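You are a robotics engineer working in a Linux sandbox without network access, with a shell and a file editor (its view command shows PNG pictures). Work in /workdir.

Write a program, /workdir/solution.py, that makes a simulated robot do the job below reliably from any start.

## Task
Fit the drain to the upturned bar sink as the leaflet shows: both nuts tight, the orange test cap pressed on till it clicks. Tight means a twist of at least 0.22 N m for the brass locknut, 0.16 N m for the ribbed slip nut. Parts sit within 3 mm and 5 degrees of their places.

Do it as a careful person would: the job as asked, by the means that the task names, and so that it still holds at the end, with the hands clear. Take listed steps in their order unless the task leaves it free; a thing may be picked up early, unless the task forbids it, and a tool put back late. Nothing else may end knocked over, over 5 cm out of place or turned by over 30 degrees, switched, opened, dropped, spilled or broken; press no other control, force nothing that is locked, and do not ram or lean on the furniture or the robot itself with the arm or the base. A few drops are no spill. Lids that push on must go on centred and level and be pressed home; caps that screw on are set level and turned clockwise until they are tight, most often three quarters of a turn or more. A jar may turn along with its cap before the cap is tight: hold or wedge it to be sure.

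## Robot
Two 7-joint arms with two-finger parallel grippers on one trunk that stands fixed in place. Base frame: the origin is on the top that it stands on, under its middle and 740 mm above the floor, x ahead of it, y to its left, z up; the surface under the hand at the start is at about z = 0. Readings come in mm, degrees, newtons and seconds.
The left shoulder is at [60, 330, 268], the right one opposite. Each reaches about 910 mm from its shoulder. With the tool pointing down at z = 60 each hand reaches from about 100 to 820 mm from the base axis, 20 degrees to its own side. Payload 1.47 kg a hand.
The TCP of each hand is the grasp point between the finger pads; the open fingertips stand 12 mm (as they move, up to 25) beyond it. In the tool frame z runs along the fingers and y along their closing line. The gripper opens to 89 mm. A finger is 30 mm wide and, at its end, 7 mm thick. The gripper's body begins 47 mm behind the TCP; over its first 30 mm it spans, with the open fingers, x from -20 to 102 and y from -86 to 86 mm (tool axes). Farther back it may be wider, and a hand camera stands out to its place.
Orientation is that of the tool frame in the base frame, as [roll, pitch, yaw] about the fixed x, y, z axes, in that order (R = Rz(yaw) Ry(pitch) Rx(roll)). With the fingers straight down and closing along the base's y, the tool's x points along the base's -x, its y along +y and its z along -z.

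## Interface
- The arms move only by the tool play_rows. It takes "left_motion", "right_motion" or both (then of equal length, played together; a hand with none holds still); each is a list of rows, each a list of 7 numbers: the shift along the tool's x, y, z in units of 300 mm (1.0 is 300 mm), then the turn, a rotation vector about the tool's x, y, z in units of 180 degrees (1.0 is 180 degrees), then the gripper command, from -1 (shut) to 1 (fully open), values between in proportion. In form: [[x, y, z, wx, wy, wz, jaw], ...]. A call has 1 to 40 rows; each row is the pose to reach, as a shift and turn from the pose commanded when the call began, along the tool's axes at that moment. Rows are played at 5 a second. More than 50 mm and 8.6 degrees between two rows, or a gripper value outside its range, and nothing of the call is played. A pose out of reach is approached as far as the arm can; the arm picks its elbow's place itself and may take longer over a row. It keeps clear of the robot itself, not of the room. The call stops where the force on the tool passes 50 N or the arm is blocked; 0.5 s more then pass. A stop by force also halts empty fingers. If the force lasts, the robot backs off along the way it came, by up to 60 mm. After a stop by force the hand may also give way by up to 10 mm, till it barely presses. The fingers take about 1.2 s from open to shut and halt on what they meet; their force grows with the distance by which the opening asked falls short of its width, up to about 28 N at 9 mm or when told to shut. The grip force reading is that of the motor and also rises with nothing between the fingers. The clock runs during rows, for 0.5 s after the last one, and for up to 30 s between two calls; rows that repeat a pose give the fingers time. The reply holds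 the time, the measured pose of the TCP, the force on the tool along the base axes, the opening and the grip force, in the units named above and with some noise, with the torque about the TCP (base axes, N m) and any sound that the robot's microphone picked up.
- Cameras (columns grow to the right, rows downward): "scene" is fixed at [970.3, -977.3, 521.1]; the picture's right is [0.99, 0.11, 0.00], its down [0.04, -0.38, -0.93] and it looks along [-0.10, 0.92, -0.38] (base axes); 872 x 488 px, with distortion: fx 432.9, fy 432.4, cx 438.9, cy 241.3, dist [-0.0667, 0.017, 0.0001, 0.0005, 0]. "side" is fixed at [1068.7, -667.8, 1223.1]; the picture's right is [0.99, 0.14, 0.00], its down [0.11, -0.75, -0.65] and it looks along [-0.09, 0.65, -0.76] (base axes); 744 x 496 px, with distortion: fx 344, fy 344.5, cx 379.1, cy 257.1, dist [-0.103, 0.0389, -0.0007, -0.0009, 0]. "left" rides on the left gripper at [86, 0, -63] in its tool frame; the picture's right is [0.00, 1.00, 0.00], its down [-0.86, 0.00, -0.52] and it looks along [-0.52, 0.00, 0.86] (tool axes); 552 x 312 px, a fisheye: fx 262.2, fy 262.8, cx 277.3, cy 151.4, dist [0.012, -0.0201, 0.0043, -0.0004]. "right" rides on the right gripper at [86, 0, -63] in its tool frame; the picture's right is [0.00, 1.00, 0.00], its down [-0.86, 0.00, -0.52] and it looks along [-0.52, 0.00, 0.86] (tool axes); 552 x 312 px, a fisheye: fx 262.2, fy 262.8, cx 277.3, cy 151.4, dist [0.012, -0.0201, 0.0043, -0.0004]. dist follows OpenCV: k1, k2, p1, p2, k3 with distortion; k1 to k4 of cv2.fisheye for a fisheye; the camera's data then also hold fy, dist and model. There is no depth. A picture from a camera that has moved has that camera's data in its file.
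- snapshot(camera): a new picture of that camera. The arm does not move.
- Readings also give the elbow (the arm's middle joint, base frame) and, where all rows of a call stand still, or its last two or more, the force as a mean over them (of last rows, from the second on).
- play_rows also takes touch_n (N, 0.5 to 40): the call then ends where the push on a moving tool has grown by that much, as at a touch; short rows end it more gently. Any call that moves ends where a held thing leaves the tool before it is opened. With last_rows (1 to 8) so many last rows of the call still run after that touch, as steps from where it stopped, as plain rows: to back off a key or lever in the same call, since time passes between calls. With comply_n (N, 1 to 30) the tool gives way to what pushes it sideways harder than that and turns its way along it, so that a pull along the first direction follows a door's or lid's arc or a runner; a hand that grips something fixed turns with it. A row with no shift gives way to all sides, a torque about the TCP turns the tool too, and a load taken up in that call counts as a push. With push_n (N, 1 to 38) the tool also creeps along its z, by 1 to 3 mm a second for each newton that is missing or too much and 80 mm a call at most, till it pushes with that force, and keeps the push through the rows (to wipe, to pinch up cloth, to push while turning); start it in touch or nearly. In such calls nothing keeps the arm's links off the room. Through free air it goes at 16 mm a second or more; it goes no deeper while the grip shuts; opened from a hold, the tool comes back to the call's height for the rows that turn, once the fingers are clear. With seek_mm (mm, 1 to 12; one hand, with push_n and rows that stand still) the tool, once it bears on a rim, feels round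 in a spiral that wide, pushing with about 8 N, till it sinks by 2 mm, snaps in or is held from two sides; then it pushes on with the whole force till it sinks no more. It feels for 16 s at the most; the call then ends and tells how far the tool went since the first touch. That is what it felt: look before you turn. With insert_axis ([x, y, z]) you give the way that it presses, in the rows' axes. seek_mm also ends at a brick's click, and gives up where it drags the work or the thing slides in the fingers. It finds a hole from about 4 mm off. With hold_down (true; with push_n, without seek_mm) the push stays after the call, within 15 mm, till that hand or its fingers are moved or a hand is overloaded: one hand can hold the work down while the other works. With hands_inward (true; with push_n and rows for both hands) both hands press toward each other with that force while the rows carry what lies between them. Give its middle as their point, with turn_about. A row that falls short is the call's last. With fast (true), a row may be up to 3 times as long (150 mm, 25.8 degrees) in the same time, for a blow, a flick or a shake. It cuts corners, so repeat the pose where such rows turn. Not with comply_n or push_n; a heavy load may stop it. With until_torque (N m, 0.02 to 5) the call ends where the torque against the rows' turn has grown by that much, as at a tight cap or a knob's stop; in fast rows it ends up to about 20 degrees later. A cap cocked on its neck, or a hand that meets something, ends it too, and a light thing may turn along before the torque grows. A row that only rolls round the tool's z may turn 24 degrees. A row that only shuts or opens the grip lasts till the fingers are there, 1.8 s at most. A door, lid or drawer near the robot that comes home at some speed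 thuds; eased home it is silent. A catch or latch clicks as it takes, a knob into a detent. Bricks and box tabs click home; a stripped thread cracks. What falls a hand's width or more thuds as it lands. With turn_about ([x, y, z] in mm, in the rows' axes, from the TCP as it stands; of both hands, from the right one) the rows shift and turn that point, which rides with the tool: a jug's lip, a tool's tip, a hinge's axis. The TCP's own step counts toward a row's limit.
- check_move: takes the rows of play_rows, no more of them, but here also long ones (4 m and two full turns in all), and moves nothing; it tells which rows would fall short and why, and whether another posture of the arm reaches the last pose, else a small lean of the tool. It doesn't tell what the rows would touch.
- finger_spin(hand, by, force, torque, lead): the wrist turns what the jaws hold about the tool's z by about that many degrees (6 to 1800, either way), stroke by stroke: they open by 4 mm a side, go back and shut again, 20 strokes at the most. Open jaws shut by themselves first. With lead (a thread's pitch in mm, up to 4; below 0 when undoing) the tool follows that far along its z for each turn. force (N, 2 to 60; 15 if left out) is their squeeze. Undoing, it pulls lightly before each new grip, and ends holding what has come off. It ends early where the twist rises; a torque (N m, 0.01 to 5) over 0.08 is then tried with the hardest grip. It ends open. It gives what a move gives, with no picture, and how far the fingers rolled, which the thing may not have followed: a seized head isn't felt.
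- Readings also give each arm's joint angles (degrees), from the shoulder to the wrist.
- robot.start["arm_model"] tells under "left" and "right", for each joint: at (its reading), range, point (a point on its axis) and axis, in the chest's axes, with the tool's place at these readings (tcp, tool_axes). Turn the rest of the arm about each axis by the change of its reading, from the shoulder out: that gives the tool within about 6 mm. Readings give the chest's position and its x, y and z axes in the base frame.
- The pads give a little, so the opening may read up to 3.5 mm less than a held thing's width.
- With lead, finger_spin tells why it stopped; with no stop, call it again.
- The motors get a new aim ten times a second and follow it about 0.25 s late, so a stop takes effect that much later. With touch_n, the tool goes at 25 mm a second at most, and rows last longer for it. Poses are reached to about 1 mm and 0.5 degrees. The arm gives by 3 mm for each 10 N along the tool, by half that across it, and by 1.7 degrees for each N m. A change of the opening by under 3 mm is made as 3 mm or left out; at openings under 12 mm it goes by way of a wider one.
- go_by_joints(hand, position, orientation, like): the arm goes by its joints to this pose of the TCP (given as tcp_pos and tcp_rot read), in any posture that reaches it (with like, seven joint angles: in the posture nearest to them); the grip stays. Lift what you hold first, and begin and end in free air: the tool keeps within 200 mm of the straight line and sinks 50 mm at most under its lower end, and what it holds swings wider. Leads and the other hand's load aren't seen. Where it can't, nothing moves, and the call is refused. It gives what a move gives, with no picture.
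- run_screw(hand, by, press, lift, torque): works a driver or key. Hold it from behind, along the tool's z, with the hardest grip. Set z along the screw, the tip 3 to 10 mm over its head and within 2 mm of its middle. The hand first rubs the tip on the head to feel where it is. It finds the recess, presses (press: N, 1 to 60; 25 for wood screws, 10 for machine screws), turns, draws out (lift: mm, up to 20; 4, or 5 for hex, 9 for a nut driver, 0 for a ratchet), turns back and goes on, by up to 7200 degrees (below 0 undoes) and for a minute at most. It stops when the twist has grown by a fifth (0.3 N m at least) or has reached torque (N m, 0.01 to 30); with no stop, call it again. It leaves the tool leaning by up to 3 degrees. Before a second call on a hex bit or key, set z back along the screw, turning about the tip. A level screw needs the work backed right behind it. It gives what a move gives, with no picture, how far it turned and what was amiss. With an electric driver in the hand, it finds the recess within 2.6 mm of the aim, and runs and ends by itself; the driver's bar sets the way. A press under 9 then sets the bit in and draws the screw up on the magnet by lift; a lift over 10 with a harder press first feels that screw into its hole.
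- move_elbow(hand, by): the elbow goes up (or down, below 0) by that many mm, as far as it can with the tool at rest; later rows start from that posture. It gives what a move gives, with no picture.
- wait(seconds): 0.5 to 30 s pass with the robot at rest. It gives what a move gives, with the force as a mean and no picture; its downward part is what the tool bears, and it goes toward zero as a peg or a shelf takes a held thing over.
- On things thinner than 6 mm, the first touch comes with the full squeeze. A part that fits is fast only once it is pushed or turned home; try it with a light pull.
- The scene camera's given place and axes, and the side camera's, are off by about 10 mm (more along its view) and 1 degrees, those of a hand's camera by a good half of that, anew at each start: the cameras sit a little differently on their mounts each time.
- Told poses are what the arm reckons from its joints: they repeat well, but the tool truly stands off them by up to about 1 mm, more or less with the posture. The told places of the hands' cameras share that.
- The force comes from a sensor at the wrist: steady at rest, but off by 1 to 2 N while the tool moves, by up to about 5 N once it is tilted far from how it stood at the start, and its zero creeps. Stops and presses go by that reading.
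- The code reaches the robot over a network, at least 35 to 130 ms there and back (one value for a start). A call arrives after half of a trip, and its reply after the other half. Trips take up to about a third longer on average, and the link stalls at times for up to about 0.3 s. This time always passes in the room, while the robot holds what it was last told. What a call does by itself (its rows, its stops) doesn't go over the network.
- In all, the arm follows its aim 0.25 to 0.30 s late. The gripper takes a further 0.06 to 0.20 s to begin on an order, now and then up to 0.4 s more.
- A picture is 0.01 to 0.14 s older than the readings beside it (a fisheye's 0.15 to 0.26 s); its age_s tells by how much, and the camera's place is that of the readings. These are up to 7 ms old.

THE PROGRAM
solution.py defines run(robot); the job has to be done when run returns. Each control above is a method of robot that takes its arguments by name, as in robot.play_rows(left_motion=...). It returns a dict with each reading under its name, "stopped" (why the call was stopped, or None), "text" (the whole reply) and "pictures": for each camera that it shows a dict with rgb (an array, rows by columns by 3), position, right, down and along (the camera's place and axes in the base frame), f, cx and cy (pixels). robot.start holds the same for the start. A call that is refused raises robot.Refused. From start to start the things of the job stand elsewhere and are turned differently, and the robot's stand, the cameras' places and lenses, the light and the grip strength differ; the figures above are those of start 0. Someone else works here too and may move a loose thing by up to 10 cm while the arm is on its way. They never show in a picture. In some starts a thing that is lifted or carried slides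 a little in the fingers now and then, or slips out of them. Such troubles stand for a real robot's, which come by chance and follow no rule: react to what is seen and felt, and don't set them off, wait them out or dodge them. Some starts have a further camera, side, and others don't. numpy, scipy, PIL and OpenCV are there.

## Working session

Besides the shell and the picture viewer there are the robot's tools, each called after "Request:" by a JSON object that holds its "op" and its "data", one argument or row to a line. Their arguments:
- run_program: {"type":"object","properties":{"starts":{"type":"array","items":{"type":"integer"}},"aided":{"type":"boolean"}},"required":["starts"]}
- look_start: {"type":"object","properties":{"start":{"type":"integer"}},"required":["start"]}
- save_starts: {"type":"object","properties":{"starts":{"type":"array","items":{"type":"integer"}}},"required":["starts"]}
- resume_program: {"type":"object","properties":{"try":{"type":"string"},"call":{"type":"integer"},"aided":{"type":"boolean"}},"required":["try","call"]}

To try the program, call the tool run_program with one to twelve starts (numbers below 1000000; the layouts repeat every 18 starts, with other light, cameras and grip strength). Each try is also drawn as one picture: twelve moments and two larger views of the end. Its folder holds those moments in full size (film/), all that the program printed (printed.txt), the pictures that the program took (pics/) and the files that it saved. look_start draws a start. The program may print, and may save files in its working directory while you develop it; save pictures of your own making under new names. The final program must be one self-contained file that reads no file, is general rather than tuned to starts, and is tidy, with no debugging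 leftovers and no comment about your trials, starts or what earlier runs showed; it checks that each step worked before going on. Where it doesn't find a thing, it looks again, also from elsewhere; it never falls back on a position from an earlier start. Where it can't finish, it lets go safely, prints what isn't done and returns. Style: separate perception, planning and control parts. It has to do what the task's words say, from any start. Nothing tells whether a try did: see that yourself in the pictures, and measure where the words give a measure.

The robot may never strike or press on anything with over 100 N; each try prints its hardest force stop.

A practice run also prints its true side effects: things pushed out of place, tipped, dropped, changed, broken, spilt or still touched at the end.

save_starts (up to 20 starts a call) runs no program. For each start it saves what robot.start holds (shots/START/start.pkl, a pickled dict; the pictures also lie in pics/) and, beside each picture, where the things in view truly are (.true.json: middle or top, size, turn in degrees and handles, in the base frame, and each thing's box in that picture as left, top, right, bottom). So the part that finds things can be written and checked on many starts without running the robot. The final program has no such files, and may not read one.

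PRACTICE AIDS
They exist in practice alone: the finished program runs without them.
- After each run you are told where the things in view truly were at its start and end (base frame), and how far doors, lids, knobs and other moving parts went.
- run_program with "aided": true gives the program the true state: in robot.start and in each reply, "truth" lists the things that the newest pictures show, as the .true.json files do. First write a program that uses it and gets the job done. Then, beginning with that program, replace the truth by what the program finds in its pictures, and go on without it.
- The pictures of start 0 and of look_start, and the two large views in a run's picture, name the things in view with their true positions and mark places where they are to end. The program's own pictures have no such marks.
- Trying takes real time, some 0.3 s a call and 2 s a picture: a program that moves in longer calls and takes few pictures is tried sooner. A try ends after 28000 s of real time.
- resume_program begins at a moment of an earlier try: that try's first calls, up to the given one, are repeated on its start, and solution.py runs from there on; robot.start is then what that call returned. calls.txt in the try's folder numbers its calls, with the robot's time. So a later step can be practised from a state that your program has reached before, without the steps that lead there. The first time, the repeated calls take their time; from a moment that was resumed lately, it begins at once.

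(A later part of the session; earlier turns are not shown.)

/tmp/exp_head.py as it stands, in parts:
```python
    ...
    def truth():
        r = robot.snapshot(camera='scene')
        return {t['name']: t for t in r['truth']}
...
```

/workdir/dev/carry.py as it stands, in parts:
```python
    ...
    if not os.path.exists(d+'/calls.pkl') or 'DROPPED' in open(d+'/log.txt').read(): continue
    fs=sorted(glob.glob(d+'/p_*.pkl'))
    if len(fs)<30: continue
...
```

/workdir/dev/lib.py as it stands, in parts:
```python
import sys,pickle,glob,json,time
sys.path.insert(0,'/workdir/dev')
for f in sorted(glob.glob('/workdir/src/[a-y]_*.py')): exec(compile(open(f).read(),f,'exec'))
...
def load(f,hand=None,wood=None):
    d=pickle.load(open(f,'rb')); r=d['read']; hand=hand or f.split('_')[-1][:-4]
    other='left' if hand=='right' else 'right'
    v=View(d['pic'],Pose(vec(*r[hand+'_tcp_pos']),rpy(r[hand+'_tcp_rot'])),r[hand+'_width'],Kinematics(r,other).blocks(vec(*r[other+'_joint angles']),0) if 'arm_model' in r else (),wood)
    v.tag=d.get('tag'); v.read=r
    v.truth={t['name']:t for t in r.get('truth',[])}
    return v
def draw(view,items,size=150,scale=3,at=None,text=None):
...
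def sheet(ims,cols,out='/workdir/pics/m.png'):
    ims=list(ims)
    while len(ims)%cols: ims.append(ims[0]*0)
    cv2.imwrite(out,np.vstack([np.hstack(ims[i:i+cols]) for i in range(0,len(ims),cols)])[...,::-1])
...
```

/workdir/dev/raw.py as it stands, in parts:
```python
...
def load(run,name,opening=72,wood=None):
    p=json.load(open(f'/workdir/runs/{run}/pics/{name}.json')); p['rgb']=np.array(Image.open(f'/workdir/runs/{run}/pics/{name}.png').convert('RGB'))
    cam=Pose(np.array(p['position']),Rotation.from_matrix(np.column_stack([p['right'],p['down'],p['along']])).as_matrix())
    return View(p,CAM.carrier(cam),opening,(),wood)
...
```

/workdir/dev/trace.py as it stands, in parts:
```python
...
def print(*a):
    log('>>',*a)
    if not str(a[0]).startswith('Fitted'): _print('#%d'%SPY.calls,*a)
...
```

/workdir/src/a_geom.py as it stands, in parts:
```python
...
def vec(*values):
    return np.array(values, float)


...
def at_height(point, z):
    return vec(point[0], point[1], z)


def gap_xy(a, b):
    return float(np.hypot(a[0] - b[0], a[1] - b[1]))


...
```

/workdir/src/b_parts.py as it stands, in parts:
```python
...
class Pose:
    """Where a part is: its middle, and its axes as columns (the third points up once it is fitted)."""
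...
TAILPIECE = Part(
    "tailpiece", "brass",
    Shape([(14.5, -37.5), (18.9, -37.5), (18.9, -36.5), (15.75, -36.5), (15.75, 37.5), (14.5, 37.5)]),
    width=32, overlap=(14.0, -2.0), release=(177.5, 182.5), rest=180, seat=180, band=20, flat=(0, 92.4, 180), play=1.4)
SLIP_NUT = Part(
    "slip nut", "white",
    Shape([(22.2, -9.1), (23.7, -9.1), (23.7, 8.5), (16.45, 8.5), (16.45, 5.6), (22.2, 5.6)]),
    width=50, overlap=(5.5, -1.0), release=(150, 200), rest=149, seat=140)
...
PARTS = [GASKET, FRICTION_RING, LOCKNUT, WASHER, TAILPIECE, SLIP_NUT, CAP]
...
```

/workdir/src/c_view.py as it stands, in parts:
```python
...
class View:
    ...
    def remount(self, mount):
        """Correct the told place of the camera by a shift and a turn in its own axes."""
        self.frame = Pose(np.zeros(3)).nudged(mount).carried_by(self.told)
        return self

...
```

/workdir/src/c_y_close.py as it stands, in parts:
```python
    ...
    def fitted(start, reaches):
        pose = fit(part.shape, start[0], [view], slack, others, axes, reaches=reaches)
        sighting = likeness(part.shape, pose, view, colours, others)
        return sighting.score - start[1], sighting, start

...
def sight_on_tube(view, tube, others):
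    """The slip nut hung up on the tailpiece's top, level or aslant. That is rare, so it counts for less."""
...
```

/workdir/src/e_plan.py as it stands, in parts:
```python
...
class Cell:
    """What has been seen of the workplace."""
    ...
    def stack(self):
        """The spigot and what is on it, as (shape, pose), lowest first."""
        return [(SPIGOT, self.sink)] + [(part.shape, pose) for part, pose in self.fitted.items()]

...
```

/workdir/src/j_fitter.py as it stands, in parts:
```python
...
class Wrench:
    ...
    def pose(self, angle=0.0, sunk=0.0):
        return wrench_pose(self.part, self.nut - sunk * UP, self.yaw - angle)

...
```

```bash
cd /workdir; cat src/k_job.py; cat src/c_workplace.py; cat src/h_mover.py
```

```text
# ----------------------------------------------------------------------------------------------------------------------
# The job: the steps in their order, each checked and tried again where it did not work
# ----------------------------------------------------------------------------------------------------------------------

class Job:
    """The steps in the leaflet's order; a step that does not work out is tried again from what is then seen."""
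    MOST_SETBACKS = 14
    MISHAPS = (Setback, ValueError, LookupError)  # the last two arise where a picture gives nothing to work with

    def __init__(self, robot):
        self.cell = Cell()
        self.mover = Mover(robot, self.cell)
        self.scout = Scout(self.mover)
        self.fitter = Fitter(self.mover, self.scout)
        self.done = []
        self.stack_in_doubt = False
        self.snaps_before_cap = 0

    def run(self):
        try:
            self.persist(self.scout.survey)
            self.persist(self.mover.unhook, self.scout.survey)
            self.persist(self.scout.calibrate_left, self.scout.survey)
            for part in PARTS:
                self.persist(lambda: self.fit_up_to(part), self.start_afresh)
        except self.MISHAPS as setback:
            print(f"Stopped: {setback}. Not done: {', '.join(part.name for part in PARTS if part not in self.done)}.")
        self.clear_hands()

    def persist(self, step, start_afresh=None):
        """Try a step until it works out, afresh after every third setback."""
        stale = False
        for attempt in itertools.count():
            try:
                self.fitter.check_grip()
                for arm in self.mover.arms if attempt else ():
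                    self.mover.withdraw(arm)
                if stale and start_afresh:
                    start_afresh()
                stale = False
                return step()
            except self.MISHAPS as setback:
                if attempt == self.MOST_SETBACKS:
                    raise
                stale = stale or attempt % 3 == 2
                print(f"Setback: {setback}.")

    @property
    def due(self):
        return PARTS[len(self.done)]

    def start_afresh(self):
        """Empty the hands, put the arms away and forget where the part that is due and the sink were seen."""
        self.clear_hands()
        self.cell.loose.pop(self.due, None)
        self.scout.sink_lost = True

    def fit_up_to(self, part):
        """Fit the part. After a setback, see first that the one before it is still in its place, or fit that again."""
        if self.scout.sink_lost:
            self.scout.find_sink_again()
        if self.stack_in_doubt and self.done:
            self.locate(self.due)
            if not self.cell.is_on_stack(self.due) and not self.scout.is_still_seated(self.done[-1]):
                self.done.pop()
        self.stack_in_doubt = True
        while part not in self.done:
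            self.fit(self.due)
            print(f"Fitted: {self.due.name}.")
            self.done.append(self.due)
        self.stack_in_doubt = False

    def locate(self, part):
        if not (self.fitter.grasp or part in self.cell.loose or part in self.cell.fitted):
            self.scout.search(part, self.fitter.last_seen.get(part))

    def pick_up(self, part):
        """Take the part, if possible so that it can go on the spigot; draw it out first where it is hemmed in."""
        with suppress(NoWay):
            return self.fitter.take(part)
        self.scout.examine(part)
        for for_spigot in (True, False):
            with suppress(NoWay):
                return self.fitter.take(part, for_spigot)
        self.fitter.drag_out(part)
        return self.fitter.take(part, for_spigot=False)

    def fetch(self, part):
        fitter = self.fitter
        if fitter.grasp is None:
            self.pick_up(part)
        if not fitter.can_place() and part is not TAILPIECE and fitter.grasp.held.tilt < 130:
            fitter.hand_over()
        if not fitter.can_place():
            fitter.lay_ready()
            fitter.take(part)

    def fit(self, part):
        cell, fitter = self.cell, self.fitter
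        if fitter.grasp and fitter.grasp.part != part:
            fitter.put_back()
        self.locate(part)
        if part not in cell.fitted:
            self.fetch(part)
            self.snaps_before_cap = fitter.snaps()
            fitter.place()
        if part in RINGS and cell.lies_on_top(part):
            fitter.shove(part)
        if part in RINGS and not cell.rests_well(part) and not cell.lies_on_top(part):
            fitter.tamp(part)
        if not cell.rests_well(part):
            if part not in RINGS:
                cell.loose[part] = cell.fitted.pop(part)
            raise Setback(f"the {part.name} is hung up")
        if part in THREADS and not fitter.screw_down(part):
            raise Setback(f"the {part.name} is not tight on its seat")
        if part is CAP and not fitter.press_cap(self.snaps_before_cap):
            raise Setback("the cap did not snap on")

    def clear_hands(self):
        with suppress(Setback):
            self.fitter.check_grip()
        try:
            if self.fitter.grasp:
                self.fitter.put_back()
            for arm in self.mover.arms:
                self.mover.withdraw(arm)
                if self.cell.unhooked:
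                    self.mover.park(arm)
        except self.MISHAPS as setback:
            print(f"The hands could not be put away: {setback}.")


def run(robot):
    Job(robot).run()


def ramp(values, zero, one):
    return np.clip((values - zero) / (one - zero), 0.0, 1.0)


def wood_map(view):
    """For each pixel: how much it looks like the bench top (0 to 1), and whether it counts at all."""
    return np.dstack([ramp(view.tones[..., 1] - view.wood[1], -0.11, 0.0), view.open_pixels]).astype(np.float32)


def search_border(sheet, views, middle, spread, yaws, wooden):
    """The level pose at which the sheet's border parts wood from other things best, and how well (0 to 1)."""
    maps, best = [wood_map(view) for view in views], (-np.inf, middle, 0.0)
    for step, stride in ((20.0, 3), (5.0, 1)):
        grid = best[1] + np.array([(x, y, 0) for x in np.arange(-spread, spread + 1, step)
                                   for y in np.arange(-spread, spread + 1, step)])
        pairs = sheet.points[::stride] + vec(-1, 1)[:, None, None] * (0.7 * step + 4) * sheet.outward[::stride]
        best = (-np.inf,)
        for yaw in yaws:
            contrast, count = np.zeros(len(grid)), np.full(len(grid), 0.4 * pairs.shape[1])
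            for view, likeness in zip(views, maps):
                values = sample(likeness, view.project(grid[:, None, None] + pairs @ turn(UP, yaw).T))
                counts = values[..., 1].min(axis=1)
                contrast += np.sum((values[:, 0, :, 0] - values[:, 1, :, 0]) * counts, axis=1)
                count += counts.sum(axis=1)
            scores = (1 if wooden else -1) * contrast / count
            best = max(best, (scores.max(), grid[np.argmax(scores)], yaw), key=lambda found: found[0])
        spread, yaws = 30.0, best[2] + (yaws[1] - yaws[0]) * np.arange(-1, 1.1, 0.25)
    return Pose(best[1], turn(UP, best[2])), best[0]


LEVEL_SLACK = (10, 10, 0.01, 0.01, 0.01, 2)


def find_leaflet(views):
    pose, score = search_border(LEAFLET, views, vec(280, 100, 0), 320, np.arange(-70, 71, 6.0), wooden=False)
    return fit(LEAFLET, pose, views, LEVEL_SLACK), score


def find_bench(views, leaflet):
    """The bench's front left corner; the leaflet stands on it and faces about the same way.

    The floor and the cupboards beside it may be of wood too, so its two ends are found by their edges alone.
    """
    middle, yaw = leaflet.place(vec(520, 620, 0)), bearing(leaflet.axes[:, 0])
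    rough = search_border(BENCH, views, middle, 260, yaw + np.arange(-16, 17, 2.0), wooden=True)[0]
    rough = fit(BENCH, rough, views, LEVEL_SLACK)
    shifted = [Pose(rough.place(vec(0, y, 0)), rough.axes) for y in range(-400, 401, 4)]
    return fit(BENCH, max(shifted, key=lambda pose: agreement(BENCH, pose, views)), views, LEVEL_SLACK)


def find_sink(views, middle):
    pose, score = search_border(SINK_RIM, views, at_height(middle, 0), 260, np.arange(0, 90, 7.5), wooden=False)
    return fit(SINK_RIM, pose, views, LEVEL_SLACK).raised(SPIGOT_TOP), score


def find_board(views, middle, cell_size=2.5, reach=330):
    """The board with the two pegs, by the faint lines that its four sides draw on the wood; and how well (0 to 1)."""
    steps = np.arange(-reach, reach, cell_size)
    grid = np.dstack([*np.meshgrid(middle[0] + steps, middle[1] + steps), np.full((len(steps),) * 2, BOARD_TOP)])
    slopes, seen = [], []
    for view in views:
        light = cv2.GaussianBlur(sample(view.tones, view.project(grid))[..., 2], (0, 0), 0.8)
        slopes.append(np.dstack(np.gradient(light)[::-1]))
        seen.append(sample(view.open_pixels.astype(np.float32), view.project(grid)) > 0.5)
    best = (-1.0,)
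    for yaw in range(0, 180, 3):
        axes, score = turn(UP, yaw), 1.0
        for across in (0, 1):
            contrast = np.square(np.array(slopes) @ axes[:2, across])
            lines = np.sum(seen * contrast / (contrast + 0.02 ** 2), axis=0) / np.maximum(np.sum(seen, axis=0), 1)
            for side in (-1, 1):
                kernel = np.zeros((111, 111), np.float32)
                points = BOARD.points[BOARD.outward[:, across] * side > 0.5] @ axes.T / cell_size + 55.5
                kernel[points[:, 1].astype(int), points[:, 0].astype(int)] = 1 / len(points)
                score = score * np.maximum(cv2.filter2D(lines, -1, kernel, borderType=cv2.BORDER_CONSTANT), 0.0) ** 0.25
        where = np.unravel_index(np.argmax(score), score.shape)
        best = max(best, (score[where], Pose(at_height(grid[where], 0), axes)), key=lambda found: found[0])
    return fit(BOARD, best[1], views, LEVEL_SLACK, reaches=(2, 1.5)), best[0]


def calibrate(views, sink):
    """The correction of a hand camera's mount, and the sink's place, from views of the bare spigot."""
    trials = [calibrate_from(vec(0, 0, depth, 0, 0, 0), views, sink) for depth in (0, -14, 14)]
    scores = [agreement(SPIGOT, pose, [view.remount(mount) for view in views]) for mount, pose in trials]
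    return trials[np.argmax(scores)]


def calibrate_from(mount, views, sink):
    views = [view.remount(mount) for view in views]
    alone = [fit(SPIGOT, slide_onto(SPIGOT, sink, view, 22), [view], (5, 5, 3, 0.01, 0.01, 0.01)) for view in views]
    pixels = [view.project(pose.centre) for view, pose in zip(views, alone)]

    def misses(values):
        centre = at_height(values[6:], SPIGOT_TOP)
        seen = [view.remount(values[:6]).project(centre) - pixel for view, pixel in zip(views, pixels)]
        return np.concatenate([*seen, 0.3 * values[:6] / MOUNT_SLACK])

    values = least_squares(misses, np.concatenate([mount, sink.centre[:2]]), loss="soft_l1").x
    misses(values)
    mount, sink = values[:6], Pose(at_height(values[6:], SPIGOT_TOP), sink.axes)
    for _ in range(3):
        sink = fit(SPIGOT, sink, views, (5, 5, 0.01, 0.01, 0.01, 0.01), mount=mount)
    return mount, sink


class Mover:
    """Carries out plans: whole-arm journeys, and short straight moves that are checked beforehand."""

    def __init__(self, robot, cell):
        readings = dict(robot.start)
        self.cell, self.arms = cell, [Arm(robot, readings, name, self.prepare) for name in ("right", "left")]
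        self.right, self.left = self.arms
        self.planner = Planner(cell, self.arms)

    def look(self, arm):
        other = self.planner.other(arm)
        return arm.look(other.kin.blocks(other.posture, 0.0))

    def start(self, options, arms, leaflet=True, surcharge=None, staying=None):
        """Bring one of the arms to the first pose of the best option that works out; returns that plan.

        The other arm makes room, unless it is `staying` or still hooked over the rod.
        """
        staying = staying if self.cell.unhooked else self.left
        keep_off = staying.kin.blocks(staying.posture) if staying else ()
        plans = self.planner.plans(options, arms, leaflet, keep_off)
        for plan in itertools.islice(surcharged(plans, surcharge) if surcharge else plans, 8):
            if (staying or self.make_room(plan)) and self.travel(plan.arm, plan.posture):
                self.mind_the_rod(plan.arm, plan.option.poses)
                if self.is_clear(plan.arm, plan.option.poses, leaflet):
                    return plan
        raise NoWay("no safe way there was found")

    def start_right_handed(self, options):
        """The same for long work, which is left to the arm by the rod only where the other cannot do it."""
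        with suppress(NoWay):
            return self.start(options, [self.right])
        return self.start(options, [self.left])

    def mind_the_rod(self, arm, poses):
        """The arm picks its elbow's place itself and may have let it creep towards the rod: swing it back."""
        if arm is self.left and self.cell.unhooked:
            with suppress(NoWay):
                for posture in self.planner.elbow_swing(arm, poses):
                    arm.go_by_joints(posture, arm.aim)

    def prepare(self, arm, poses):
        """Before any straight move: it is not made if it would take the arm to the rod."""
        self.mind_the_rod(arm, poses)
        if self.cell.unhooked:
            postures = arm.kin.trail(arm.posture[None], [arm.tool, *poses])[0][:, 0]
            gaps = arm.kin.clearance(postures, [self.cell.rail()], fingers=False)
            if gaps.min() < min(5.0, gaps[0] - 1.0):
                raise NoWay(f"the {arm.name} arm would come too near the rod")

    def is_clear(self, arm, poses, leaflet=True):
        blocks, posture = self.planner.blocks_for(arm, leaflet), arm.posture[None]
        now = arm.kin.clearance(posture, blocks, fingers=False)[0]
        return self.planner.gaps_along(arm, posture, [arm.tool, *poses], blocks)[0] > min(6.0, now - 2.0)

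    def move_clear(self, arm, goals):
        """Move straight to the first of the goals that the arm has room for, if there is one."""
        for goal in goals:
            if self.is_clear(arm, [goal]):
                return arm.move(goal)

    def travel(self, arm, posture):
        """Go by joints along a planned route; it is planned anew where the arm strays from it."""
        with suppress(NoWay):
            for _ in range(3):
                if all(self.follow_leg(arm, waypoint) for waypoint in self.planner.route(arm, posture)):
                    return True
        return False

    def follow_leg(self, arm, waypoint):
        """Go in steps short enough to leave the arm no choice of way; whether it kept to them."""
        start = arm.posture
        narrow = arm.kin.gaps(joint_line(start, waypoint), self.cell.room_blocks())[:, :-1].min() < 50
        count = int(np.abs(waypoint - start).max() / (25 if narrow else 42)) + 1
        for posture in np.linspace(start, waypoint, count + 1)[1:]:
            arm.go_by_joints(posture)
            if np.abs(arm.posture - posture).max() > 12:
                return False
        return True

    def make_room(self, plan):
        """Send the other arm away if it is near where this plan leads; whether it is then out of the way."""
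        arm, other = plan.arm, self.planner.other(plan.arm)

        def gap():
            blocks = other.kin.blocks(other.posture)
            return self.planner.gaps_along(arm, plan.posture[None], plan.option.poses, blocks)[0]

        near = min(np.linalg.norm(pose.centre - other.tool.centre) for pose in plan.option.poses) < 250
        way = arm.kin.clearance(joint_line(arm.posture, plan.posture), other.kin.blocks(other.posture)).min()
        if near or way < 35 or gap() < 35:
            self.park(other, arm.kin.blocks(plan.posture))
        return gap() > self.planner.SAFE_GAP

    def park(self, arm, keep_off=()):
        """Put an arm away to its own side."""
        plans = self.planner.plans(park_options(arm.kin.shoulder), [arm], keep_off=keep_off)
        return any(self.travel(arm, plan.posture) for plan in itertools.islice(plans, 3))

    def withdraw(self, arm):
        """Take the hand out from among the things into free air."""
        blocks = self.cell.air_blocks()
        for _ in range(8):
            if arm.kin.clearance(arm.posture[None], blocks)[0] <= 12:
                self.move_clear(arm, [arm.aim.raised(30), arm.aim.drawn_back(30)])

    def unhook(self):
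        """Bring the left elbow round the rod, while the right hand holds the leaflet out of its way."""
        cell, left = self.cell, self.left
        if is_hooked(cell, left.kin, left.posture):
            route, home = unhooking(left.posture), cell.leaflet
            shift = leaflet_shift(cell, left.kin, route)
            if shift.any():
                self.pinch_leaflet(shift)
                self.slide_leaflet(shift)
            try:
                for posture in widen(left.kin, route, self.planner.blocks_for(left) + cell.air_blocks())[2::2]:
                    left.go_by_joints(posture)
            finally:
                if shift.any():
                    self.slide_leaflet(home.centre - cell.leaflet.centre)
                    self.right.grip(PINCH_OPENING)
                    self.right.move(self.right.aim.drawn_back(90))
        cell.unhooked = True
        cell.rail_passed = left.kin.clearance(left.posture[None], [cell.rail(300.0)])[0] > 20

    def pinch_leaflet(self, shift):
        right = self.right
        poses = self.start(pinch_options(self.cell.leaflet, shift), [right], leaflet=False).option.poses
        right.grip(PINCH_OPENING)
        if not right.feel(poses[1], step=5.0, force=5.0):
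            right.grip(0.0)
        if not 1.0 < right.opening < 8.0:
            right.grip(PINCH_OPENING)
            right.move(poses[0])
            raise Setback("the fingers did not get hold of the leaflet's edge")

    def slide_leaflet(self, shift):
        self.right.shift(shift, step=8.0)
        self.cell.leaflet = Pose(self.cell.leaflet.centre + shift, self.cell.leaflet.axes)
```

```bash
cd /workdir; ls runs | grep ^091; cat > dev/t1.py <<'E'
import sys,re; sys.path.insert(0,'/workdir/dev')
from lib import *
out=[]
for r in sorted(glob.glob('/workdir/runs/091_start*')):
    for f in sorted(glob.glob(r+'/p_*.pkl')):
        d=pickle.load(open(f,'rb')); tr={t['name']:t for t in d['read'].get('truth',[])}
        n=[t for k,t in tr.items() if 'slip' in k]
        if not n: continue
        t=n[0]; c=t.get('middle') or t.get('position') or t.get('top')
        if not out: print(t)
        out.append(0)
        s=d['state']['sink'] if d.get('state') else None
        if s is None: continue
        if gap_xy(vec(*c),s[0])<15 and 200<c[2]<215 and str(d.get('tag')).find('place')<0: print(f[-32:],d.get('tag'),np.round(vec(*c)-at_height(s[0],0),1),{k:v for k,v in t.items() if k in('tilt','turn','axis','up')})
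E
python dev/t1.py | cut -c1-220 | head -90
```

```text
091_start216
091_start218
091_start220
091_start222
091_start224
091_start226
091_start228
091_start230
091_start231
091_start233
091_start235
091_start237
{'name': 'ribbed slip nut', 'centre': [633.0, 443.0, 9.0], 'size': [51.0, 51.0, 17.0], 'yaw': -54.0, 'tilt': 0, 'foot_top_z': [0.0, 17.0]}Traceback (most recent call last):
  File "/workdir/dev/t1.py", line 14, in <module>
    if gap_xy(vec(*c),s[0])<15 and 200<c[2]<215 and str(d.get('tag')).find('place')<0: print(f[-32:],d.get('tag'),np.round(vec(*c)-at_height(s[0],0),1),{k:v for k,v in t.items() if k in('tilt','turn','axis','up')})
              ~~~^^^^
TypeError: lib.vec() argument after * must be an iterable, not NoneType
```

```bash
cd /workdir; cat dev/trace.py dev/rehearse4.py; cat dev/h230d.py
```

```text
# ---- development tracing (not part of the final file)
import pickle,time,builtins,traceback,sys
np.set_printoptions(precision=1,suppress=True,linewidth=250)
NAMES={GASKET:'rubber gasket',FRICTION_RING:'friction ring',LOCKNUT:'brass locknut',WASHER:'tailpiece washer',TAILPIECE:'flanged tailpiece',SLIP_NUT:'ribbed slip nut',CAP:'test cap'}
CALLS=open('calls.pkl','wb'); LOG=open('log.txt','w',buffering=1); _print=print
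class Spy:
    def __init__(s,robot): s.r=robot; s.Refused=robot.Refused; s.start=robot.start; s.last=dict(robot.start); s.n=0; s.calls=0; s.T={t['name']:t for t in robot.start.get('truth',[])}; s.job=None
    def __getattr__(s,name):
        def f(**k):
            s.calls+=1
            try: r=getattr(s.r,name)(**k)
            except s.Refused as e: log('   REFUSED',name,str(e)[:30],k.get('hand'),np.round(s.last.get(k.get('hand','left')+'_joint angles')),np.round(k.get('like',0))); raise
            s.last.update(r); s.T.update({t['name']:t for t in r.get('truth',[]) or []})
            pickle.dump((s.calls,name,k,{a:b for a,b in r.items() if a not in('pictures','truth')}),CALLS); CALLS.flush()
            if name=='snapshot':
                s.n+=1; cam=k['camera']; a=getattr(s.job.mover,cam,None); tag='/'.join(x.name for x in traceback.extract_stack()[-6:-3])
                pickle.dump({'pic':r['pictures'][cam],'tag':tag[-28:],'mount':a and a.mount,'state':dump_state(s.job),'read':{a:b for a,b in s.last.items() if a!='pictures'}},open(f'p_{s.n:03d}_{cam}.pkl','wb'))
            else:
                ex=[l[:150] for l in r['text'].split('\n') if not l.startswith(('left_','right_','chest','time','taken')) and 'joints allow' not in l and 'so far' not in l and 'as much as was asked' not in l and 'amount asked' not in l]
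                j=s.job
                if j and j.cell.unhooked and (k.get('hand')=='left' or 'left_motion' in k):
                    g=j.mover.left.kin.clearance(np.array([r['left_joint angles']],float),[j.cell.rail()])[0]
                    if g<14: log('rodgap %.0f'%g,name,np.round(r['left_joint angles']))
                if r.get('stopped') and 'touch_n' not in k and 'until_torque' not in k: log('   stopped',name,r['stopped'])
                if ex:
                    log('   text',name,ex)
                    if any('leant' in e or 'struck' in e for e in ex): _print('CONTACT',s.calls,ex)
            return r
        return f
def dump_state(j):
    c=j.cell; P=lambda p:p and (p.centre,p.axes); g=j.fitter.grasp
    return dict(bench=P(c.bench),leaflet=P(c.leaflet),sink=P(c.sink),board=P(c.board),loose={PARTS.index(k):P(v) for k,v in c.loose.items()},fitted={PARTS.index(k):P(v) for k,v in c.fitted.items()},grasp=g and (PARTS.index(g.part),P(g.held)))
def log(*a): _print('#%d p%d %.0fs'%(SPY.calls,SPY.n,SPY.last.get('time',0)),*a,file=LOG)
def print(*a):
    log('>>',*a)
    if not str(a[0]).startswith('Fitted'): _print('#%d'%SPY.calls,*a)
def show(x):
    if isinstance(x,Pose): return '%s t%.1f y%.0f'%(x.centre,x.tilt,bearing(x.axes[:,0]))
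    if isinstance(x,Sighting): return '%s s=%.2f'%(show(x.pose),x.score)
    if isinstance(x,Plan): return '%s c%.0f/%.0f q%s %s'%(x.arm.name,x.cost,x.option.cost,x.posture.round().astype(int),show(x.option.poses[-1]))
    if isinstance(x,Option): return 'opt c%.0f %s'%(x.cost,show(x.poses[-1]))
    if isinstance(x,(Part,Arm)): return x.name
    if isinstance(x,(tuple,list)): return '('+', '.join(show(y) for y in x[:3])+')'
    if isinstance(x,(float,np.floating)): return '%.2f'%x
    if isinstance(x,(View,Cell)): return ''
    return str(x)
def true(part,r=None):
    t=SPY.T.get(NAMES.get(part,part)); return '| err %s t%s y%s'%(r.pose.centre-vec(*t['centre'])-(70*UP if 'sink' in t['name'] else 0),t['tilt'],t['yaw']) if t else ''
def hook(owner,name,after=None):
    f=owner[name] if isinstance(owner,dict) else getattr(owner,name)
    def g(*a,**k):
        t=time.process_time(); r=f(*a,**k); t=time.process_time()-t
        log(name,after(r,*a) if after else show(r),'[%.0fs]'%t if t>3 else ''); return r
    owner.__setitem__(name,g) if isinstance(owner,dict) else setattr(owner,name,g)
def st(a): return '%s %s F%s w%.1f'%(a.name,a.tool.centre,a.force,a.opening)
G=globals()
for n in ('find_sink','find_leaflet','find_bench','calibrate','rail_bearing','find_board','leaflet_shift'): hook(G,n)
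hook(G,'sight_stack',lambda r,*a:show(r)+true('upturned bar sink',r))
hook(G,'sight_again',lambda r,p,*a:p.name+' '+show(r)+true(p,r)); hook(G,'sight_on_stack',lambda r,p,*a:p.name+' '+show(r)+true(p,r))
hook(G,'sight_held',lambda r,p,v,h:'%s from %s ax%.1f to %s ax%.1f'%(p.name,h.centre,57*h.axis[0],show(Sighting(r.pose.within(v.tool),r.score)),57*r.pose.within(v.tool).axis[0])+(' | err %s t%s'%(r.pose.within(v.tool).centre-v.tool.local(vec(*SPY.T[NAMES[p]]['centre'])),SPY.T[NAMES[p]]['tilt']) if NAMES[p] in SPY.T else ''))
hook(Mover,'pinch_leaflet',lambda r,m,s:st(m.right)); hook(Mover,'slide_leaflet',lambda r,m,s:st(m.right)); hook(Mover,'start'); hook(Mover,'park',lambda r,m,a,*k:'%s %s'%(r,a.name)); hook(Fitter,'nearby_grasp')
hook(G,'sight_on_sink',lambda r,p,*a:show(sorted(r,key=lambda s:-s.score))); hook(Scout,'note_loose',lambda r,s,*a:' '.join('%s%s%.0f'%(p.name[-4:],q.centre.round().astype(int),q.tilt) for p,q in s.cell.loose.items()))
hook(Scout,'look_closer',lambda r,s,a,p,v:show(s.cell.loose[p]))
hook(Arm,'feel',lambda r,a,g,*k:'%s %s short %.1f'%(r,st(a),np.linalg.norm(g.centre-a.tool.centre)))
hook(Wrench,'grip',lambda r,w:st(w.arm)+' idle %.2f'%w.idle)
hook(Wrench,'advance',lambda r,w,a:'%.0f turned %.0f z%.1f tw %.2f F%s'%(a,w.turned,w.nut[2],w.arm.twist_about(w.nut)-w.idle,w.arm.force))
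hook(Fitter,'press_cap'); hook(Fitter,'drag_out'); hook(Fitter,'shove'); hook(Fitter,"hand_over"); hook(Fitter,"feel_for_thread"); hook(Wrench,'pull',lambda r,w,h:'%s z%.1f'%(r,w.nut[2])); hook(Fitter,'screw_down'); hook(Fitter,'tamp'); hook(Fitter,'lower'); hook(Wrench,'twist'); hook(Wrench,'tighten')
hook(Scout,'is_still_seated'); hook(Wrench,'twist_released'); hook(Scout,'examine')
_swing=Planner.elbow_swing
def swing(pl,arm,poses):
    r=_swing(pl,arm,poses)
    if len(r): log('swing',len(r),arm.posture.round(),'->',r[-1].round(),'gap',pl.gaps_along(arm,np.array([arm.posture,r[-1]]),[arm.tool,*poses],[pl.cell.rail()]))
    return r
Planner.elbow_swing=swing
def run(robot):
    global SPY
    SPY=Spy(robot); job=SPY.job=Job(SPY); t=time.time()
    try: job.run()
    finally: _print('done %d/7, %d pictures, cpu %.0fs, wall %.0fs'%(len(job.done),SPY.n,time.process_time(),time.time()-t))

# ---- practice only: let go of parts while they are lowered, to rehearse the recovery
_lower=Fitter.lower; DONE=set(); RNG=[]
def lower(f,arm,goal,probes):
    part=f.grasp.part
    if not RNG:
        RNG.append(np.random.default_rng(int(abs(f.cell.sink.centre[0])*1000)))
        RNG.append({SLIP_NUT,*[PARTS[i] for i in RNG[0].choice([0,1,2,2,3,4,6],2,replace=False)]})
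    rng=RNG[0]
    if part in RNG[1] and part not in DONE:
        DONE.add(part)
        def feel(aside,*a,**k):
            del arm.feel
            off=heading(rng.uniform(0,360))*(rng.uniform(1,5) if part is SLIP_NUT else rng.uniform(0,1.2))
            u=rng.uniform(0.2,0.8) if part in (LOCKNUT,FRICTION_RING) else rng.uniform(0,0.3)
            arm.shift(off); arm.feel(Pose(arm.aim.centre+u*(aside.centre[2]-arm.aim.centre[2])*UP,arm.aim.axes))
            arm.grip(part.width+12); arm.rest(1.0); up=part in (SLIP_NUT,CAP,WASHER)
            if up: arm.move(arm.aim.raised(30))
            arm.grip(0.0); f.mover.look(arm); t=SPY.T.get(NAMES[part])
            _print('DROP',part.name,'p%d'%SPY.n,'w%.0f'%arm.opening,t and (np.round(vec(*t['centre'])-at_height(f.cell.sink.centre,0)),t['tilt']))
            return True
        arm.feel=feel
    return _lower(f,arm,goal,probes)
Fitter.lower=lower
from h230b import *
import time
sink=Pose(vec(480,109.5,140)); cell=Cell(sink=sink,fitted={p:Pose(vec(480,109.5,p.seat)) for p in PARTS[:6]})
ims=[]
for n,m,w,op in (('926_right',mr,wr,65),('936_left',ml,wl,75),('973_right',mr,wr,75),('980_left',ml,wl,75),('655_right',mr,wr,75),('908_left',ml,wl,75),('631_right',mr,wr,75),('489_left',ml,wl,47)):
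    v=load(run,n,op,w).remount(m); t=time.time()
    cell.centre_on_stack(SLIP_NUT,149); s=sight_on_stack(SLIP_NUT,v,cell,cell.fitted[SLIP_NUT])
    print(n,s.pose.centre,'tilt %.0f az %.0f score %.2f'%(s.pose.tilt,bearing(s.pose.axis),s.score),'%.1fs'%(time.time()-t))
    im=cv2.resize(v.image,None,fx=2,fy=2,interpolation=cv2.INTER_CUBIC).clip(0,255).astype(np.uint8).copy()
    for p in Outline(SLIP_NUT.shape,s.pose,v).pixels: cv2.circle(im,tuple(int(x) for x in p*2+1),1,(255,0,0),-1)
    ims.append(im[100:500,450:680])
Image.fromarray(np.hstack(ims)).save('/workdir/pics/m.png')
```

```bash
cd /workdir; cat > dev/t1.py <<'E'
import sys,re; sys.path.insert(0,'/workdir/dev')
from lib import *
out=[]
for r in sorted(glob.glob('/workdir/runs/091_start*')):
    for f in sorted(glob.glob(r+'/p_*.pkl')):
        d=pickle.load(open(f,'rb')); tr={t['name']:t for t in d['read'].get('truth',[])}
        t=tr.get('ribbed slip nut')
        if not t: continue
        c=vec(*t['centre'])
        s=d['state']['sink'] if d.get('state') else None
        if s is None: continue
        if gap_xy(c,s[0])<15 and 200<c[2]<215 and d['state']['grasp'] is None: 
            out.append(f); print(f[-27:],d.get('tag'),np.round(c-at_height(s[0],0),1),t['tilt'],t['yaw'])
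pickle.dump(out,open('/workdir/dev/tube_cases.pkl','wb'))
E
python dev/t1.py | cut -c1-120 | awk '!/search_view|\/search\/view_of/' | head -70; grep -c . runs/091_start216/log.txt; grep -n "sight_on_stack slip\|>>" runs/091_start2{16,22,24,30}/log.txt | grep -A3 "slip" | cut -c1-190 | head -60
```

```text
091_start216/p_046_left.pkl n_resting/side_views/view_of [  0.3   1.5 209. ] 26 128.0
091_start216/p_051_left.pkl n_resting/side_views/view_of [  0.7   1.1 209. ] 26 128.0
091_start216/p_052_left.pkl _before_taking/g/look_closer [  0.4   1.6 209. ] 26 128.0
91_start216/p_064_right.pkl p_to/find_sink_again/view_of [  0.4   1.6 209. ] 26 128.0
91_start216/p_065_right.pkl p_to/find_sink_again/view_of [  0.4   1.6 209. ] 26 128.0
091_start216/p_066_left.pkl n_resting/side_views/view_of [ -0.2   2.3 209. ] 26 128.0
91_start216/p_075_right.pkl n_resting/side_views/view_of [  0.4   1.3 209. ] 26 128.0
091_start216/p_076_left.pkl n_resting/side_views/view_of [  0.2   2.3 209. ] 26 128.0
091_start216/p_077_left.pkl n_resting/side_views/view_of [  0.8   1.5 209. ] 26 128.0
91_start216/p_078_right.pkl n_resting/side_views/view_of [  0.4   1.7 209. ] 26 128.0
091_start216/p_079_left.pkl n_resting/side_views/view_of [  0.4   2.2 209. ] 26 128.0
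91_start216/p_080_right.pkl p_to/find_sink_again/view_of [  0.7   1.5 209. ] 26 128.0
91_start216/p_081_right.pkl p_to/find_sink_again/view_of [  0.7   1.5 209. ] 26 128.0
91_start216/p_086_right.pkl n_resting/side_views/view_of [  0.3   2.3 209. ] 26 128.0
091_start216/p_087_left.pkl n_resting/side_views/view_of [  0.5   1.9 209. ] 26 128.0
091_start216/p_088_left.pkl examine/g/look_closer [  0.7   1.1 209. ] 26 128.0
91_start216/p_092_right.pkl n_resting/side_views/view_of [  0.7   1.1 209. ] 26 128.0
091_start216/p_093_left.pkl n_resting/side_views/view_of [  0.6   2.1 209. ] 26 128.0
091_start216/p_094_left.pkl _before_taking/g/look_closer [  0.6   1.4 209. ] 26 128.0
91_start216/p_098_right.pkl n_resting/side_views/view_of [  0.6   1.4 209. ] 26 128.0
091_start216/p_099_left.pkl n_resting/side_views/view_of [  0.3   2.2 209. ] 26 128.0
091_start216/p_100_left.pkl examine/g/look_closer [  0.5   1.2 209. ] 26 128.0
91_start216/p_101_right.pkl p_to/find_sink_again/view_of [  0.5   1.2 209. ] 26 128.0
91_start216/p_102_right.pkl p_to/find_sink_again/view_of [  0.5   1.2 209. ] 26 128.0
91_start216/p_106_right.pkl n_resting/side_views/view_of [ -0.1   2.7 209. ] 26 128.0
091_start216/p_107_left.pkl n_resting/side_views/view_of [  0.2   2.4 209. ] 26 128.0
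091_start216/p_108_left.pkl _before_taking/g/look_closer [  0.7   1.5 209. ] 26 128.0
91_start216/p_113_right.pkl n_resting/side_views/view_of [  0.7   1.5 209. ] 26 128.0
091_start216/p_114_left.pkl n_resting/side_views/view_of [  0.3   2.  209. ] 26 128.0
091_start216/p_115_left.pkl _before_taking/g/look_closer [  0.9   1.3 209. ] 26 128.0
91_start216/p_119_right.pkl n_resting/side_views/view_of [  0.9   1.3 209. ] 26 128.0
091_start216/p_120_left.pkl n_resting/side_views/view_of [  0.5   2.2 209. ] 26 128.0
091_start216/p_121_left.pkl examine/g/look_closer [  0.4   1.3 209. ] 26 128.0
91_start216/p_122_right.pkl p_to/find_sink_again/view_of [  0.4   1.3 209. ] 26 128.0
91_start216/p_123_right.pkl p_to/find_sink_again/view_of [  0.4   1.3 209. ] 26 128.0
91_start216/p_127_right.pkl n_resting/side_views/view_of [  0.1   2.9 209. ] 26 128.0
091_start216/p_128_left.pkl n_resting/side_views/view_of [  0.3   2.2 209. ] 26 128.0
091_start216/p_129_left.pkl _before_taking/g/look_closer [  0.7   1.4 209. ] 26 128.0
91_start216/p_133_right.pkl n_resting/side_views/view_of [  0.7   1.4 209. ] 26 128.0
091_start216/p_134_left.pkl n_resting/side_views/view_of [  0.5   2.1 209. ] 26 128.0
091_start216/p_135_left.pkl examine/g/look_closer [  0.5   1.6 209. ] 26 128.0
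91_start216/p_139_right.pkl n_resting/side_views/view_of [  0.5   1.6 209. ] 26 128.0
091_start216/p_140_left.pkl n_resting/side_views/view_of [  0.3   2.2 209. ] 26 128.0
091_start216/p_141_left.pkl _before_taking/g/look_closer [  0.6   1.3 209. ] 26 128.0
091_start218/p_064_left.pkl n_resting/side_views/view_of [ -0.3   1.1 209. ] 32 145.0
91_start218/p_074_right.pkl n_resting/side_views/view_of [  0.   2. 209.] 32 145.0
091_start218/p_075_left.pkl n_resting/side_views/view_of [ -0.7   3.5 209. ] 32 145.0
091_start218/p_076_left.pkl n_resting/side_views/view_of [ -0.4   3.  209. ] 32 145.0
91_start218/p_081_right.pkl _before_taking/g/look_closer [ -0.3   2.3 209. ] 32 145.0
091_start218/p_082_left.pkl n_resting/side_views/view_of [ -0.3   2.3 209. ] 32 145.0
91_start218/p_086_right.pkl n_resting/side_views/view_of [ -0.3   2.5 209. ] 32 145.0
091_start218/p_087_left.pkl n_resting/side_views/view_of [ -0.3   2.1 209. ] 32 145.0
091_start218/p_088_left.pkl n_resting/side_views/view_of [  0.    2.9 209. ] 32 145.0
91_start218/p_100_right.pkl p_to/find_sink_again/view_of [  0.1   2.9 209. ] 32 145.0
91_start218/p_101_right.pkl p_to/find_sink_again/view_of [  0.1   2.9 209. ] 32 145.0
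091_start218/p_102_left.pkl n_resting/side_views/view_of [ -0.2   5.2 209. ] 32 145.0
091_start218/p_114_left.pkl n_resting/side_views/view_of [  0.    3.2 209. ] 32 145.0
091_start218/p_126_left.pkl n_resting/side_views/view_of [ -0.2   3.2 209. ] 32 145.0
91_start218/p_137_right.pkl n_resting/side_views/view_of [  0.6   3.  209. ] 32 145.0
91_start218/p_138_right.pkl p_to/find_sink_again/view_of [ -0.4   4.4 209. ] 32 145.0
91_start218/p_139_right.pkl p_to/find_sink_again/view_of [ -0.4   4.4 209. ] 32 145.0
091_start218/p_151_left.pkl n_resting/side_views/view_of [ -0.2   5.2 209. ] 32 145.0
091_start218/p_163_left.pkl n_resting/side_views/view_of [ -0.1   3.3 209. ] 32 145.0
91_start218/p_175_right.pkl p_to/find_sink_again/view_of [ -0.1   3.1 209. ] 32 145.0
91_start218/p_176_right.pkl p_to/find_sink_again/view_of [ -0.1   3.1 209. ] 32 145.0
091_start218/p_177_left.pkl n_resting/side_views/view_of [ -0.2   5.3 209. ] 32 145.0
091_start218/p_189_left.pkl n_resting/side_views/view_of [  0.2   3.1 209. ] 32 145.0
91_start218/p_194_right.pkl n_resting/side_views/view_of [  0.3   3.2 209. ] 32 145.0
91_start218/p_195_right.pkl n_resting/side_views/view_of [ -0.6   4.5 209. ] 32 145.0
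91_start218/p_196_right.pkl p_to/find_sink_again/view_of [ -0.6   4.6 209. ] 32 145.0
645
runs/091_start216/log.txt:190:#400 p45 537s >> Setback: the slip nut is not in the hand.
runs/091_start216/log.txt:193:#411 p46 549s sight_on_stack slip nut [488.5  34.8 212.2] t8.3 y-0 s=1.05| err [-3.5 -0.2  3.2] t26 y128.0 
runs/091_start216/log.txt:223:#456 p52 619s >> Setback: the slip nut is no longer where it was.
runs/091_start216/log.txt:280:#505 p63 708s >> Setback: the slip nut was not found.
runs/091_start216/log.txt:289:#528 p66 738s sight_on_stack slip nut [487.7  37.1 211.9] t9.7 y0 s=1.09| err [-4.3  2.1  2.9] t26 y128.0 
runs/091_start216/log.txt:339:#575 p76 815s >> Setback: no safe way there was found.
runs/091_start216/log.txt:344:#580 p77 826s >> Setback: no safe way there was found.
runs/091_start216/log.txt:354:#595 p79 852s >> Setback: no safe way there was found.
runs/091_start216/log.txt:399:#654 p88 952s >> Setback: the slip nut is no longer where it was.
runs/091_start216/log.txt:429:#692 p94 1011s >> Setback: the slip nut is no longer where it was.
runs/091_start216/log.txt:457:#721 p100 1058s >> Setback: the slip nut is no longer where it was.
runs/091_start216/log.txt:491:#769 p108 1129s >> Setback: the slip nut is no longer where it was.
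runs/091_start216/log.txt:525:#807 p115 1189s >> Setback: the slip nut is no longer where it was.
runs/091_start216/log.txt:553:#837 p121 1233s >> Setback: the slip nut is no longer where it was.
runs/091_start216/log.txt:587:#885 p129 1308s >> Setback: the slip nut is no longer where it was.
runs/091_start216/log.txt:615:#914 p135 1355s >> Setback: the slip nut is no longer where it was.
runs/091_start216/log.txt:643:#944 p141 1402s >> Stopped: the slip nut is no longer where it was. Not done: slip nut, test cap.
runs/091_start222/log.txt:47:#131 p15 174s >> Fitted: rubber gasket.
runs/091_start222/log.txt:66:#163 p20 219s >> Fitted: friction ring.
runs/091_start222/log.txt:82:#196 p25 261s >> Setback: the locknut is not in the hand.
--
runs/091_start222/log.txt:234:#478 p48 660s >> Setback: the slip nut is not in the hand.
runs/091_start222/log.txt:237:#488 p49 669s sight_on_stack slip nut [482.5  35.3 212.7] t23.2 y0 s=0.99| err [ 4.5 -1.7  3.7] t40 y171.0 
runs/091_start222/log.txt:277:#548 p57 774s >> Setback: the slip nut is no longer where it was.
runs/091_start222/log.txt:325:#607 p66 877s >> Setback: no safe way there was found.
runs/091_start222/log.txt:354:#656 p73 969s >> Setback: the slip nut is no longer where it was.
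runs/091_start222/log.txt:416:#732 p85 1108s >> Setback: the slip nut is no longer where it was.
runs/091_start222/log.txt:477:#800 p97 1226s >> Setback: the slip nut is no longer where it was.
runs/091_start222/log.txt:542:#886 p111 1374s >> Setback: the slip nut is no longer where it was.
runs/091_start222/log.txt:603:#953 p123 1496s >> Setback: the slip nut is no longer where it was.
runs/091_start222/log.txt:665:#1026 p135 1632s >> Setback: the slip nut is no longer where it was.
runs/091_start222/log.txt:731:#1116 p149 1799s >> Setback: the slip nut is no longer where it was.
runs/091_start222/log.txt:792:#1195 p161 1950s >> Setback: the slip nut is no longer where it was.
runs/091_start222/log.txt:853:#1269 p173 2092s >> Setback: the slip nut is no longer where it was.
runs/091_start222/log.txt:916:#1338 p186 2223s >> Setback: the slip nut was not found.
runs/091_start222/log.txt:919:#1347 p187 2239s sight_on_stack slip nut [482.8  34.6 212.6] t21.5 y0 s=0.98| err [ 4.8 -2.4  3.6] t40 y171.0 
runs/091_start222/log.txt:933:#1365 p190 2270s >> Setback: the slip nut is no longer where it was.
runs/091_start222/log.txt:956:#1398 p195 2318s >> Stopped: the slip nut is no longer where it was. Not done: slip nut, test cap.
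runs/091_start224/log.txt:48:#133 p15 176s >> Fitted: rubber gasket.
runs/091_start224/log.txt:67:#174 p20 232s >> Fitted: friction ring.
runs/091_start224/log.txt:83:#214 p25 282s >> Setback: the locknut is not in the hand.
--
runs/091_start224/log.txt:246:#540 p53 767s >> Setback: the slip nut is not in the hand.
runs/091_start224/log.txt:250:#548 p54 777s sight_on_stack slip nut [497.6  78.6 210.5] t11.1 y0 s=1.16| err [-1.4  0.6  2.5] t21 y-144.0 
runs/091_start224/log.txt:251:#548 p54 777s >> Setback: the slip nut is hung up.
runs/091_start224/log.txt:258:#555 p56 790s >> Setback: the slip nut is no longer where it was.
runs/091_start224/log.txt:267:#576 p59 818s sight_on_stack slip nut [497.9  78.6 210.6] t10.5 y0 s=1.14| err [-1.1  0.6  2.6] t21 y-144.0 
runs/091_start224/log.txt:312:#631 p68 915s >> Setback: the slip nut is no longer where it was.
runs/091_start224/log.txt:347:#670 p75 981s >> Setback: the slip nut is no longer where it was.
runs/091_start224/log.txt:406:#714 p86 1073s >> Setback: the slip nut was not found.
runs/091_start224/log.txt:415:#734 p89 1105s sight_on_stack slip nut [496.6  78.5 212. ] t7.1 y0 s=1.10| err [-2.4  0.5  4. ] t21 y-144.0 
runs/091_start224/log.txt:455:#774 p97 1184s >> Setback: the slip nut is no longer where it was.
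runs/091_start224/log.txt:515:#831 p109 1298s >> Setback: the slip nut is no longer where it was.
runs/091_start224/log.txt:575:#892 p121 1417s >> Setback: the slip nut is no longer where it was.
runs/091_start224/log.txt:639:#959 p135 1539s >> Setback: the slip nut is no longer where it was.
runs/091_start224/log.txt:699:#1014 p147 1650s >> Fitted: tailpiece.
runs/091_start224/log.txt:703:#1022 p148 1662s >> Setback: the slip nut is no longer where it was.
runs/091_start224/log.txt:762:#1076 p160 1776s >> Fitted: tailpiece.
runs/091_start224/log.txt:767:#1085 p161 1790s >> Setback: the slip nut is no longer where it was.
runs/091_start224/log.txt:831:#1154 p175 1926s >> Setback: the slip nut is no longer where it was.Exception ignored on flushing sys.stdout:
BrokenPipeError: [Errno 32] Broken pipe
```

```bash
cd /workdir; grep -n "SLIP_NUT\b" src/b_parts.py src/c_x_find.py src/e_plan.py src/f_grasp.py | cut -c1-170; grep -n "def is_edge_on" -A6 src/*.py; grep -n "def best_move" -A14 src/*.py;  grep -n "^def fit" -A40 src/c_view.py; cat > dev/t2.py <<'E'
import sys,re; sys.path.insert(0,'/workdir/dev')
from lib import *
from multiprocessing import Pool
def get(f):
    d=pickle.load(open(f,'rb')); v=load(f,wood=vec(0.2,0.3,5)).remount(d['mount'])
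    p0=sorted(glob.glob(f'{f.rsplit("/",1)[0]}/p_00[1-9]_{f.split("_")[-1]}'))
    if p0: v.wood=load(p0[min(2,len(p0)-1)]).wood
    s=Pose(*d['state']['sink']); cell=Cell(sink=s,fitted={p:Pose(at_height(s.centre,p.seat)) for p in PARTS[:5]})
    return d,v,cell
C=pickle.load(open('/workdir/dev/tube_cases.pkl','rb'))
def pick(kind,n):
    by={}
    for f in C:
        if kind in str(pickle.load(open(f,'rb'))['tag']): by.setdefault(f.split('/')[-2],[]).append(f)
    return [f for fs in by.values() for f in fs[:n]]
if __name__=='__main__':
    F=pick('side_views',1); ims=[]
    for f in F:
        d,v,cell=get(f); t=v.truth['ribbed slip nut']
        b=sight_on_tube(v,cell.fitted[TAILPIECE],cell.stack())
        ims.append(draw(v,[(SLIP_NUT.shape,b.pose)],110,3,text='%s t%d/%d s%.2f'%(f.split('/')[-2][-3:],b.pose.tilt,t['tilt'],b.score)))
    sheet(ims,4)
E
python dev/t2.py
```

```text
src/b_parts.py:288:SLIP_NUT = Part(
src/b_parts.py:296:PARTS = [GASKET, FRICTION_RING, LOCKNUT, WASHER, TAILPIECE, SLIP_NUT, CAP]
src/b_parts.py:298:           SLIP_NUT: Thread(twist=0.34, enough=0.215, lean=-38, overlap=8.0, strokes=(120, 90, 60), pace=6)}
src/f_grasp.py:207:    return [over, near, down.raised(max(top - palm, 0.0) if part is SLIP_NUT else 0.0)]
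src/c_x_find.py:97:def is_edge_on(pose, view):
src/c_x_find.py-98-    """Whether a round part shows so little of its ends that it would match any straight line."""
src/c_x_find.py-99-    return abs(unit(pose.centre - view.frame.centre) @ pose.axis) < 0.4
src/c_x_find.py-100-
src/c_x_find.py-101-
src/c_x_find.py-102-def sight_at(part, view, colours, pixel, levels, any_way=False):
src/c_x_find.py-103-    """The part's likeliest pose near a pixel, resting on one of the levels."""
src/c_x_find.py:66:def best_move(shape, pose, view, colours, moves, others=()):
src/c_x_find.py-67-    """The best of the poses that the moves lead to."""
src/c_x_find.py-68-    shifts = view.project(pose.centre + moves) - view.project(pose.centre)
src/c_x_find.py-69-    contrast, outline = evidence(shape, pose, view, colours, shifts, others)
src/c_x_find.py-70-    scores = contrast + outline.support(shifts) if outline else contrast
src/c_x_find.py-71-    return Sighting(Pose(pose.centre + moves[np.argmax(scores)], pose.axes), scores.max())
src/c_x_find.py-72-
src/c_x_find.py-73-
src/c_x_find.py-74-def disc(radius, step):
src/c_x_find.py-75-    grid = step * np.arange(-int(radius / step), int(radius / step) + 1)
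src/c_x_find.py-76-    return np.array([(x, y, 0) for x in grid for y in grid if np.hypot(x, y) <= radius])
src/c_x_find.py-77-
src/c_x_find.py-78-
src/c_x_find.py-79-def resting_axes(part, any_way):
src/c_x_find.py-80-    """Ways in which a part may lie; with `any_way`, also those that only a fall would leave it in."""
155:def fit(shape, pose, views, slack, others=(), axes=np.eye(3), mount=None, reaches=(4, 3, 2, 1.5, 1.5)):
156-    """The pose that lays the shape's edges on those of the views.
157-
158-    `slack` is how far each of the six coordinates may stray (mm, degrees, along `axes`). With `mount`,
159-    the camera's mount is fitted too, and corrected in place.
160-    """
161-    slack = np.array([*slack, *(() if mount is None else MOUNT_SLACK)], float)
162-    state = np.array([*np.zeros(6), *(() if mount is None else mount)])
163-
164-    def misses(values):
165-        moved = pose.nudged(values, axes)
166-        for view in views if mount is not None else ():
167-            view.remount(values[6:])
168-        return np.concatenate([np.sum((o.view.project(moved.place(o.points)) - o.pixels) * o.normals, axis=1)
169-                               for o in outlines])
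170-
171-    for reach in reaches:
172-        outlines = [o for o in (Outline(shape, pose.nudged(state, axes), view, others) for view in views)
173-                    if len(o.points) > 8]
174-        if not outlines:
175-            break
176-        offsets, weights = (np.concatenate(column) for column in zip(*(o.nearest_edges(reach) for o in outlines)))
177-        jacobian = np.column_stack([misses(state + 0.05 * step) / 0.05 for step in np.eye(len(state))])
178-        change = np.zeros(len(state))
179-        for scale in (reach, reach / 2, reach / 3, reach / 4):
180-            trust = weights / (1 + ((jacobian @ change - offsets) / scale) ** 2) ** 2
181-            normal = jacobian.T * trust @ jacobian + np.diag(slack ** -2)
182-            change = np.linalg.solve(normal, jacobian.T @ (trust * offsets) - state / slack ** 2)
183-        state = state + change
184-        misses(state)
185-    if mount is not None:
186-        mount[:] = state[6:]
187-    return pose.nudged(state, axes)
188-
189-
190-def slide_onto(shape, pose, view, reach, others=()):
191-    """The pose, moved level by up to `reach` mm, at which the outline finds most edges."""
192-    outline = Outline(shape, pose, view, others)
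193-    if len(outline.points) < 12:
194-        return pose
195-    step = np.linalg.norm(pose.centre - view.frame.centre) / view.focal[0]
```

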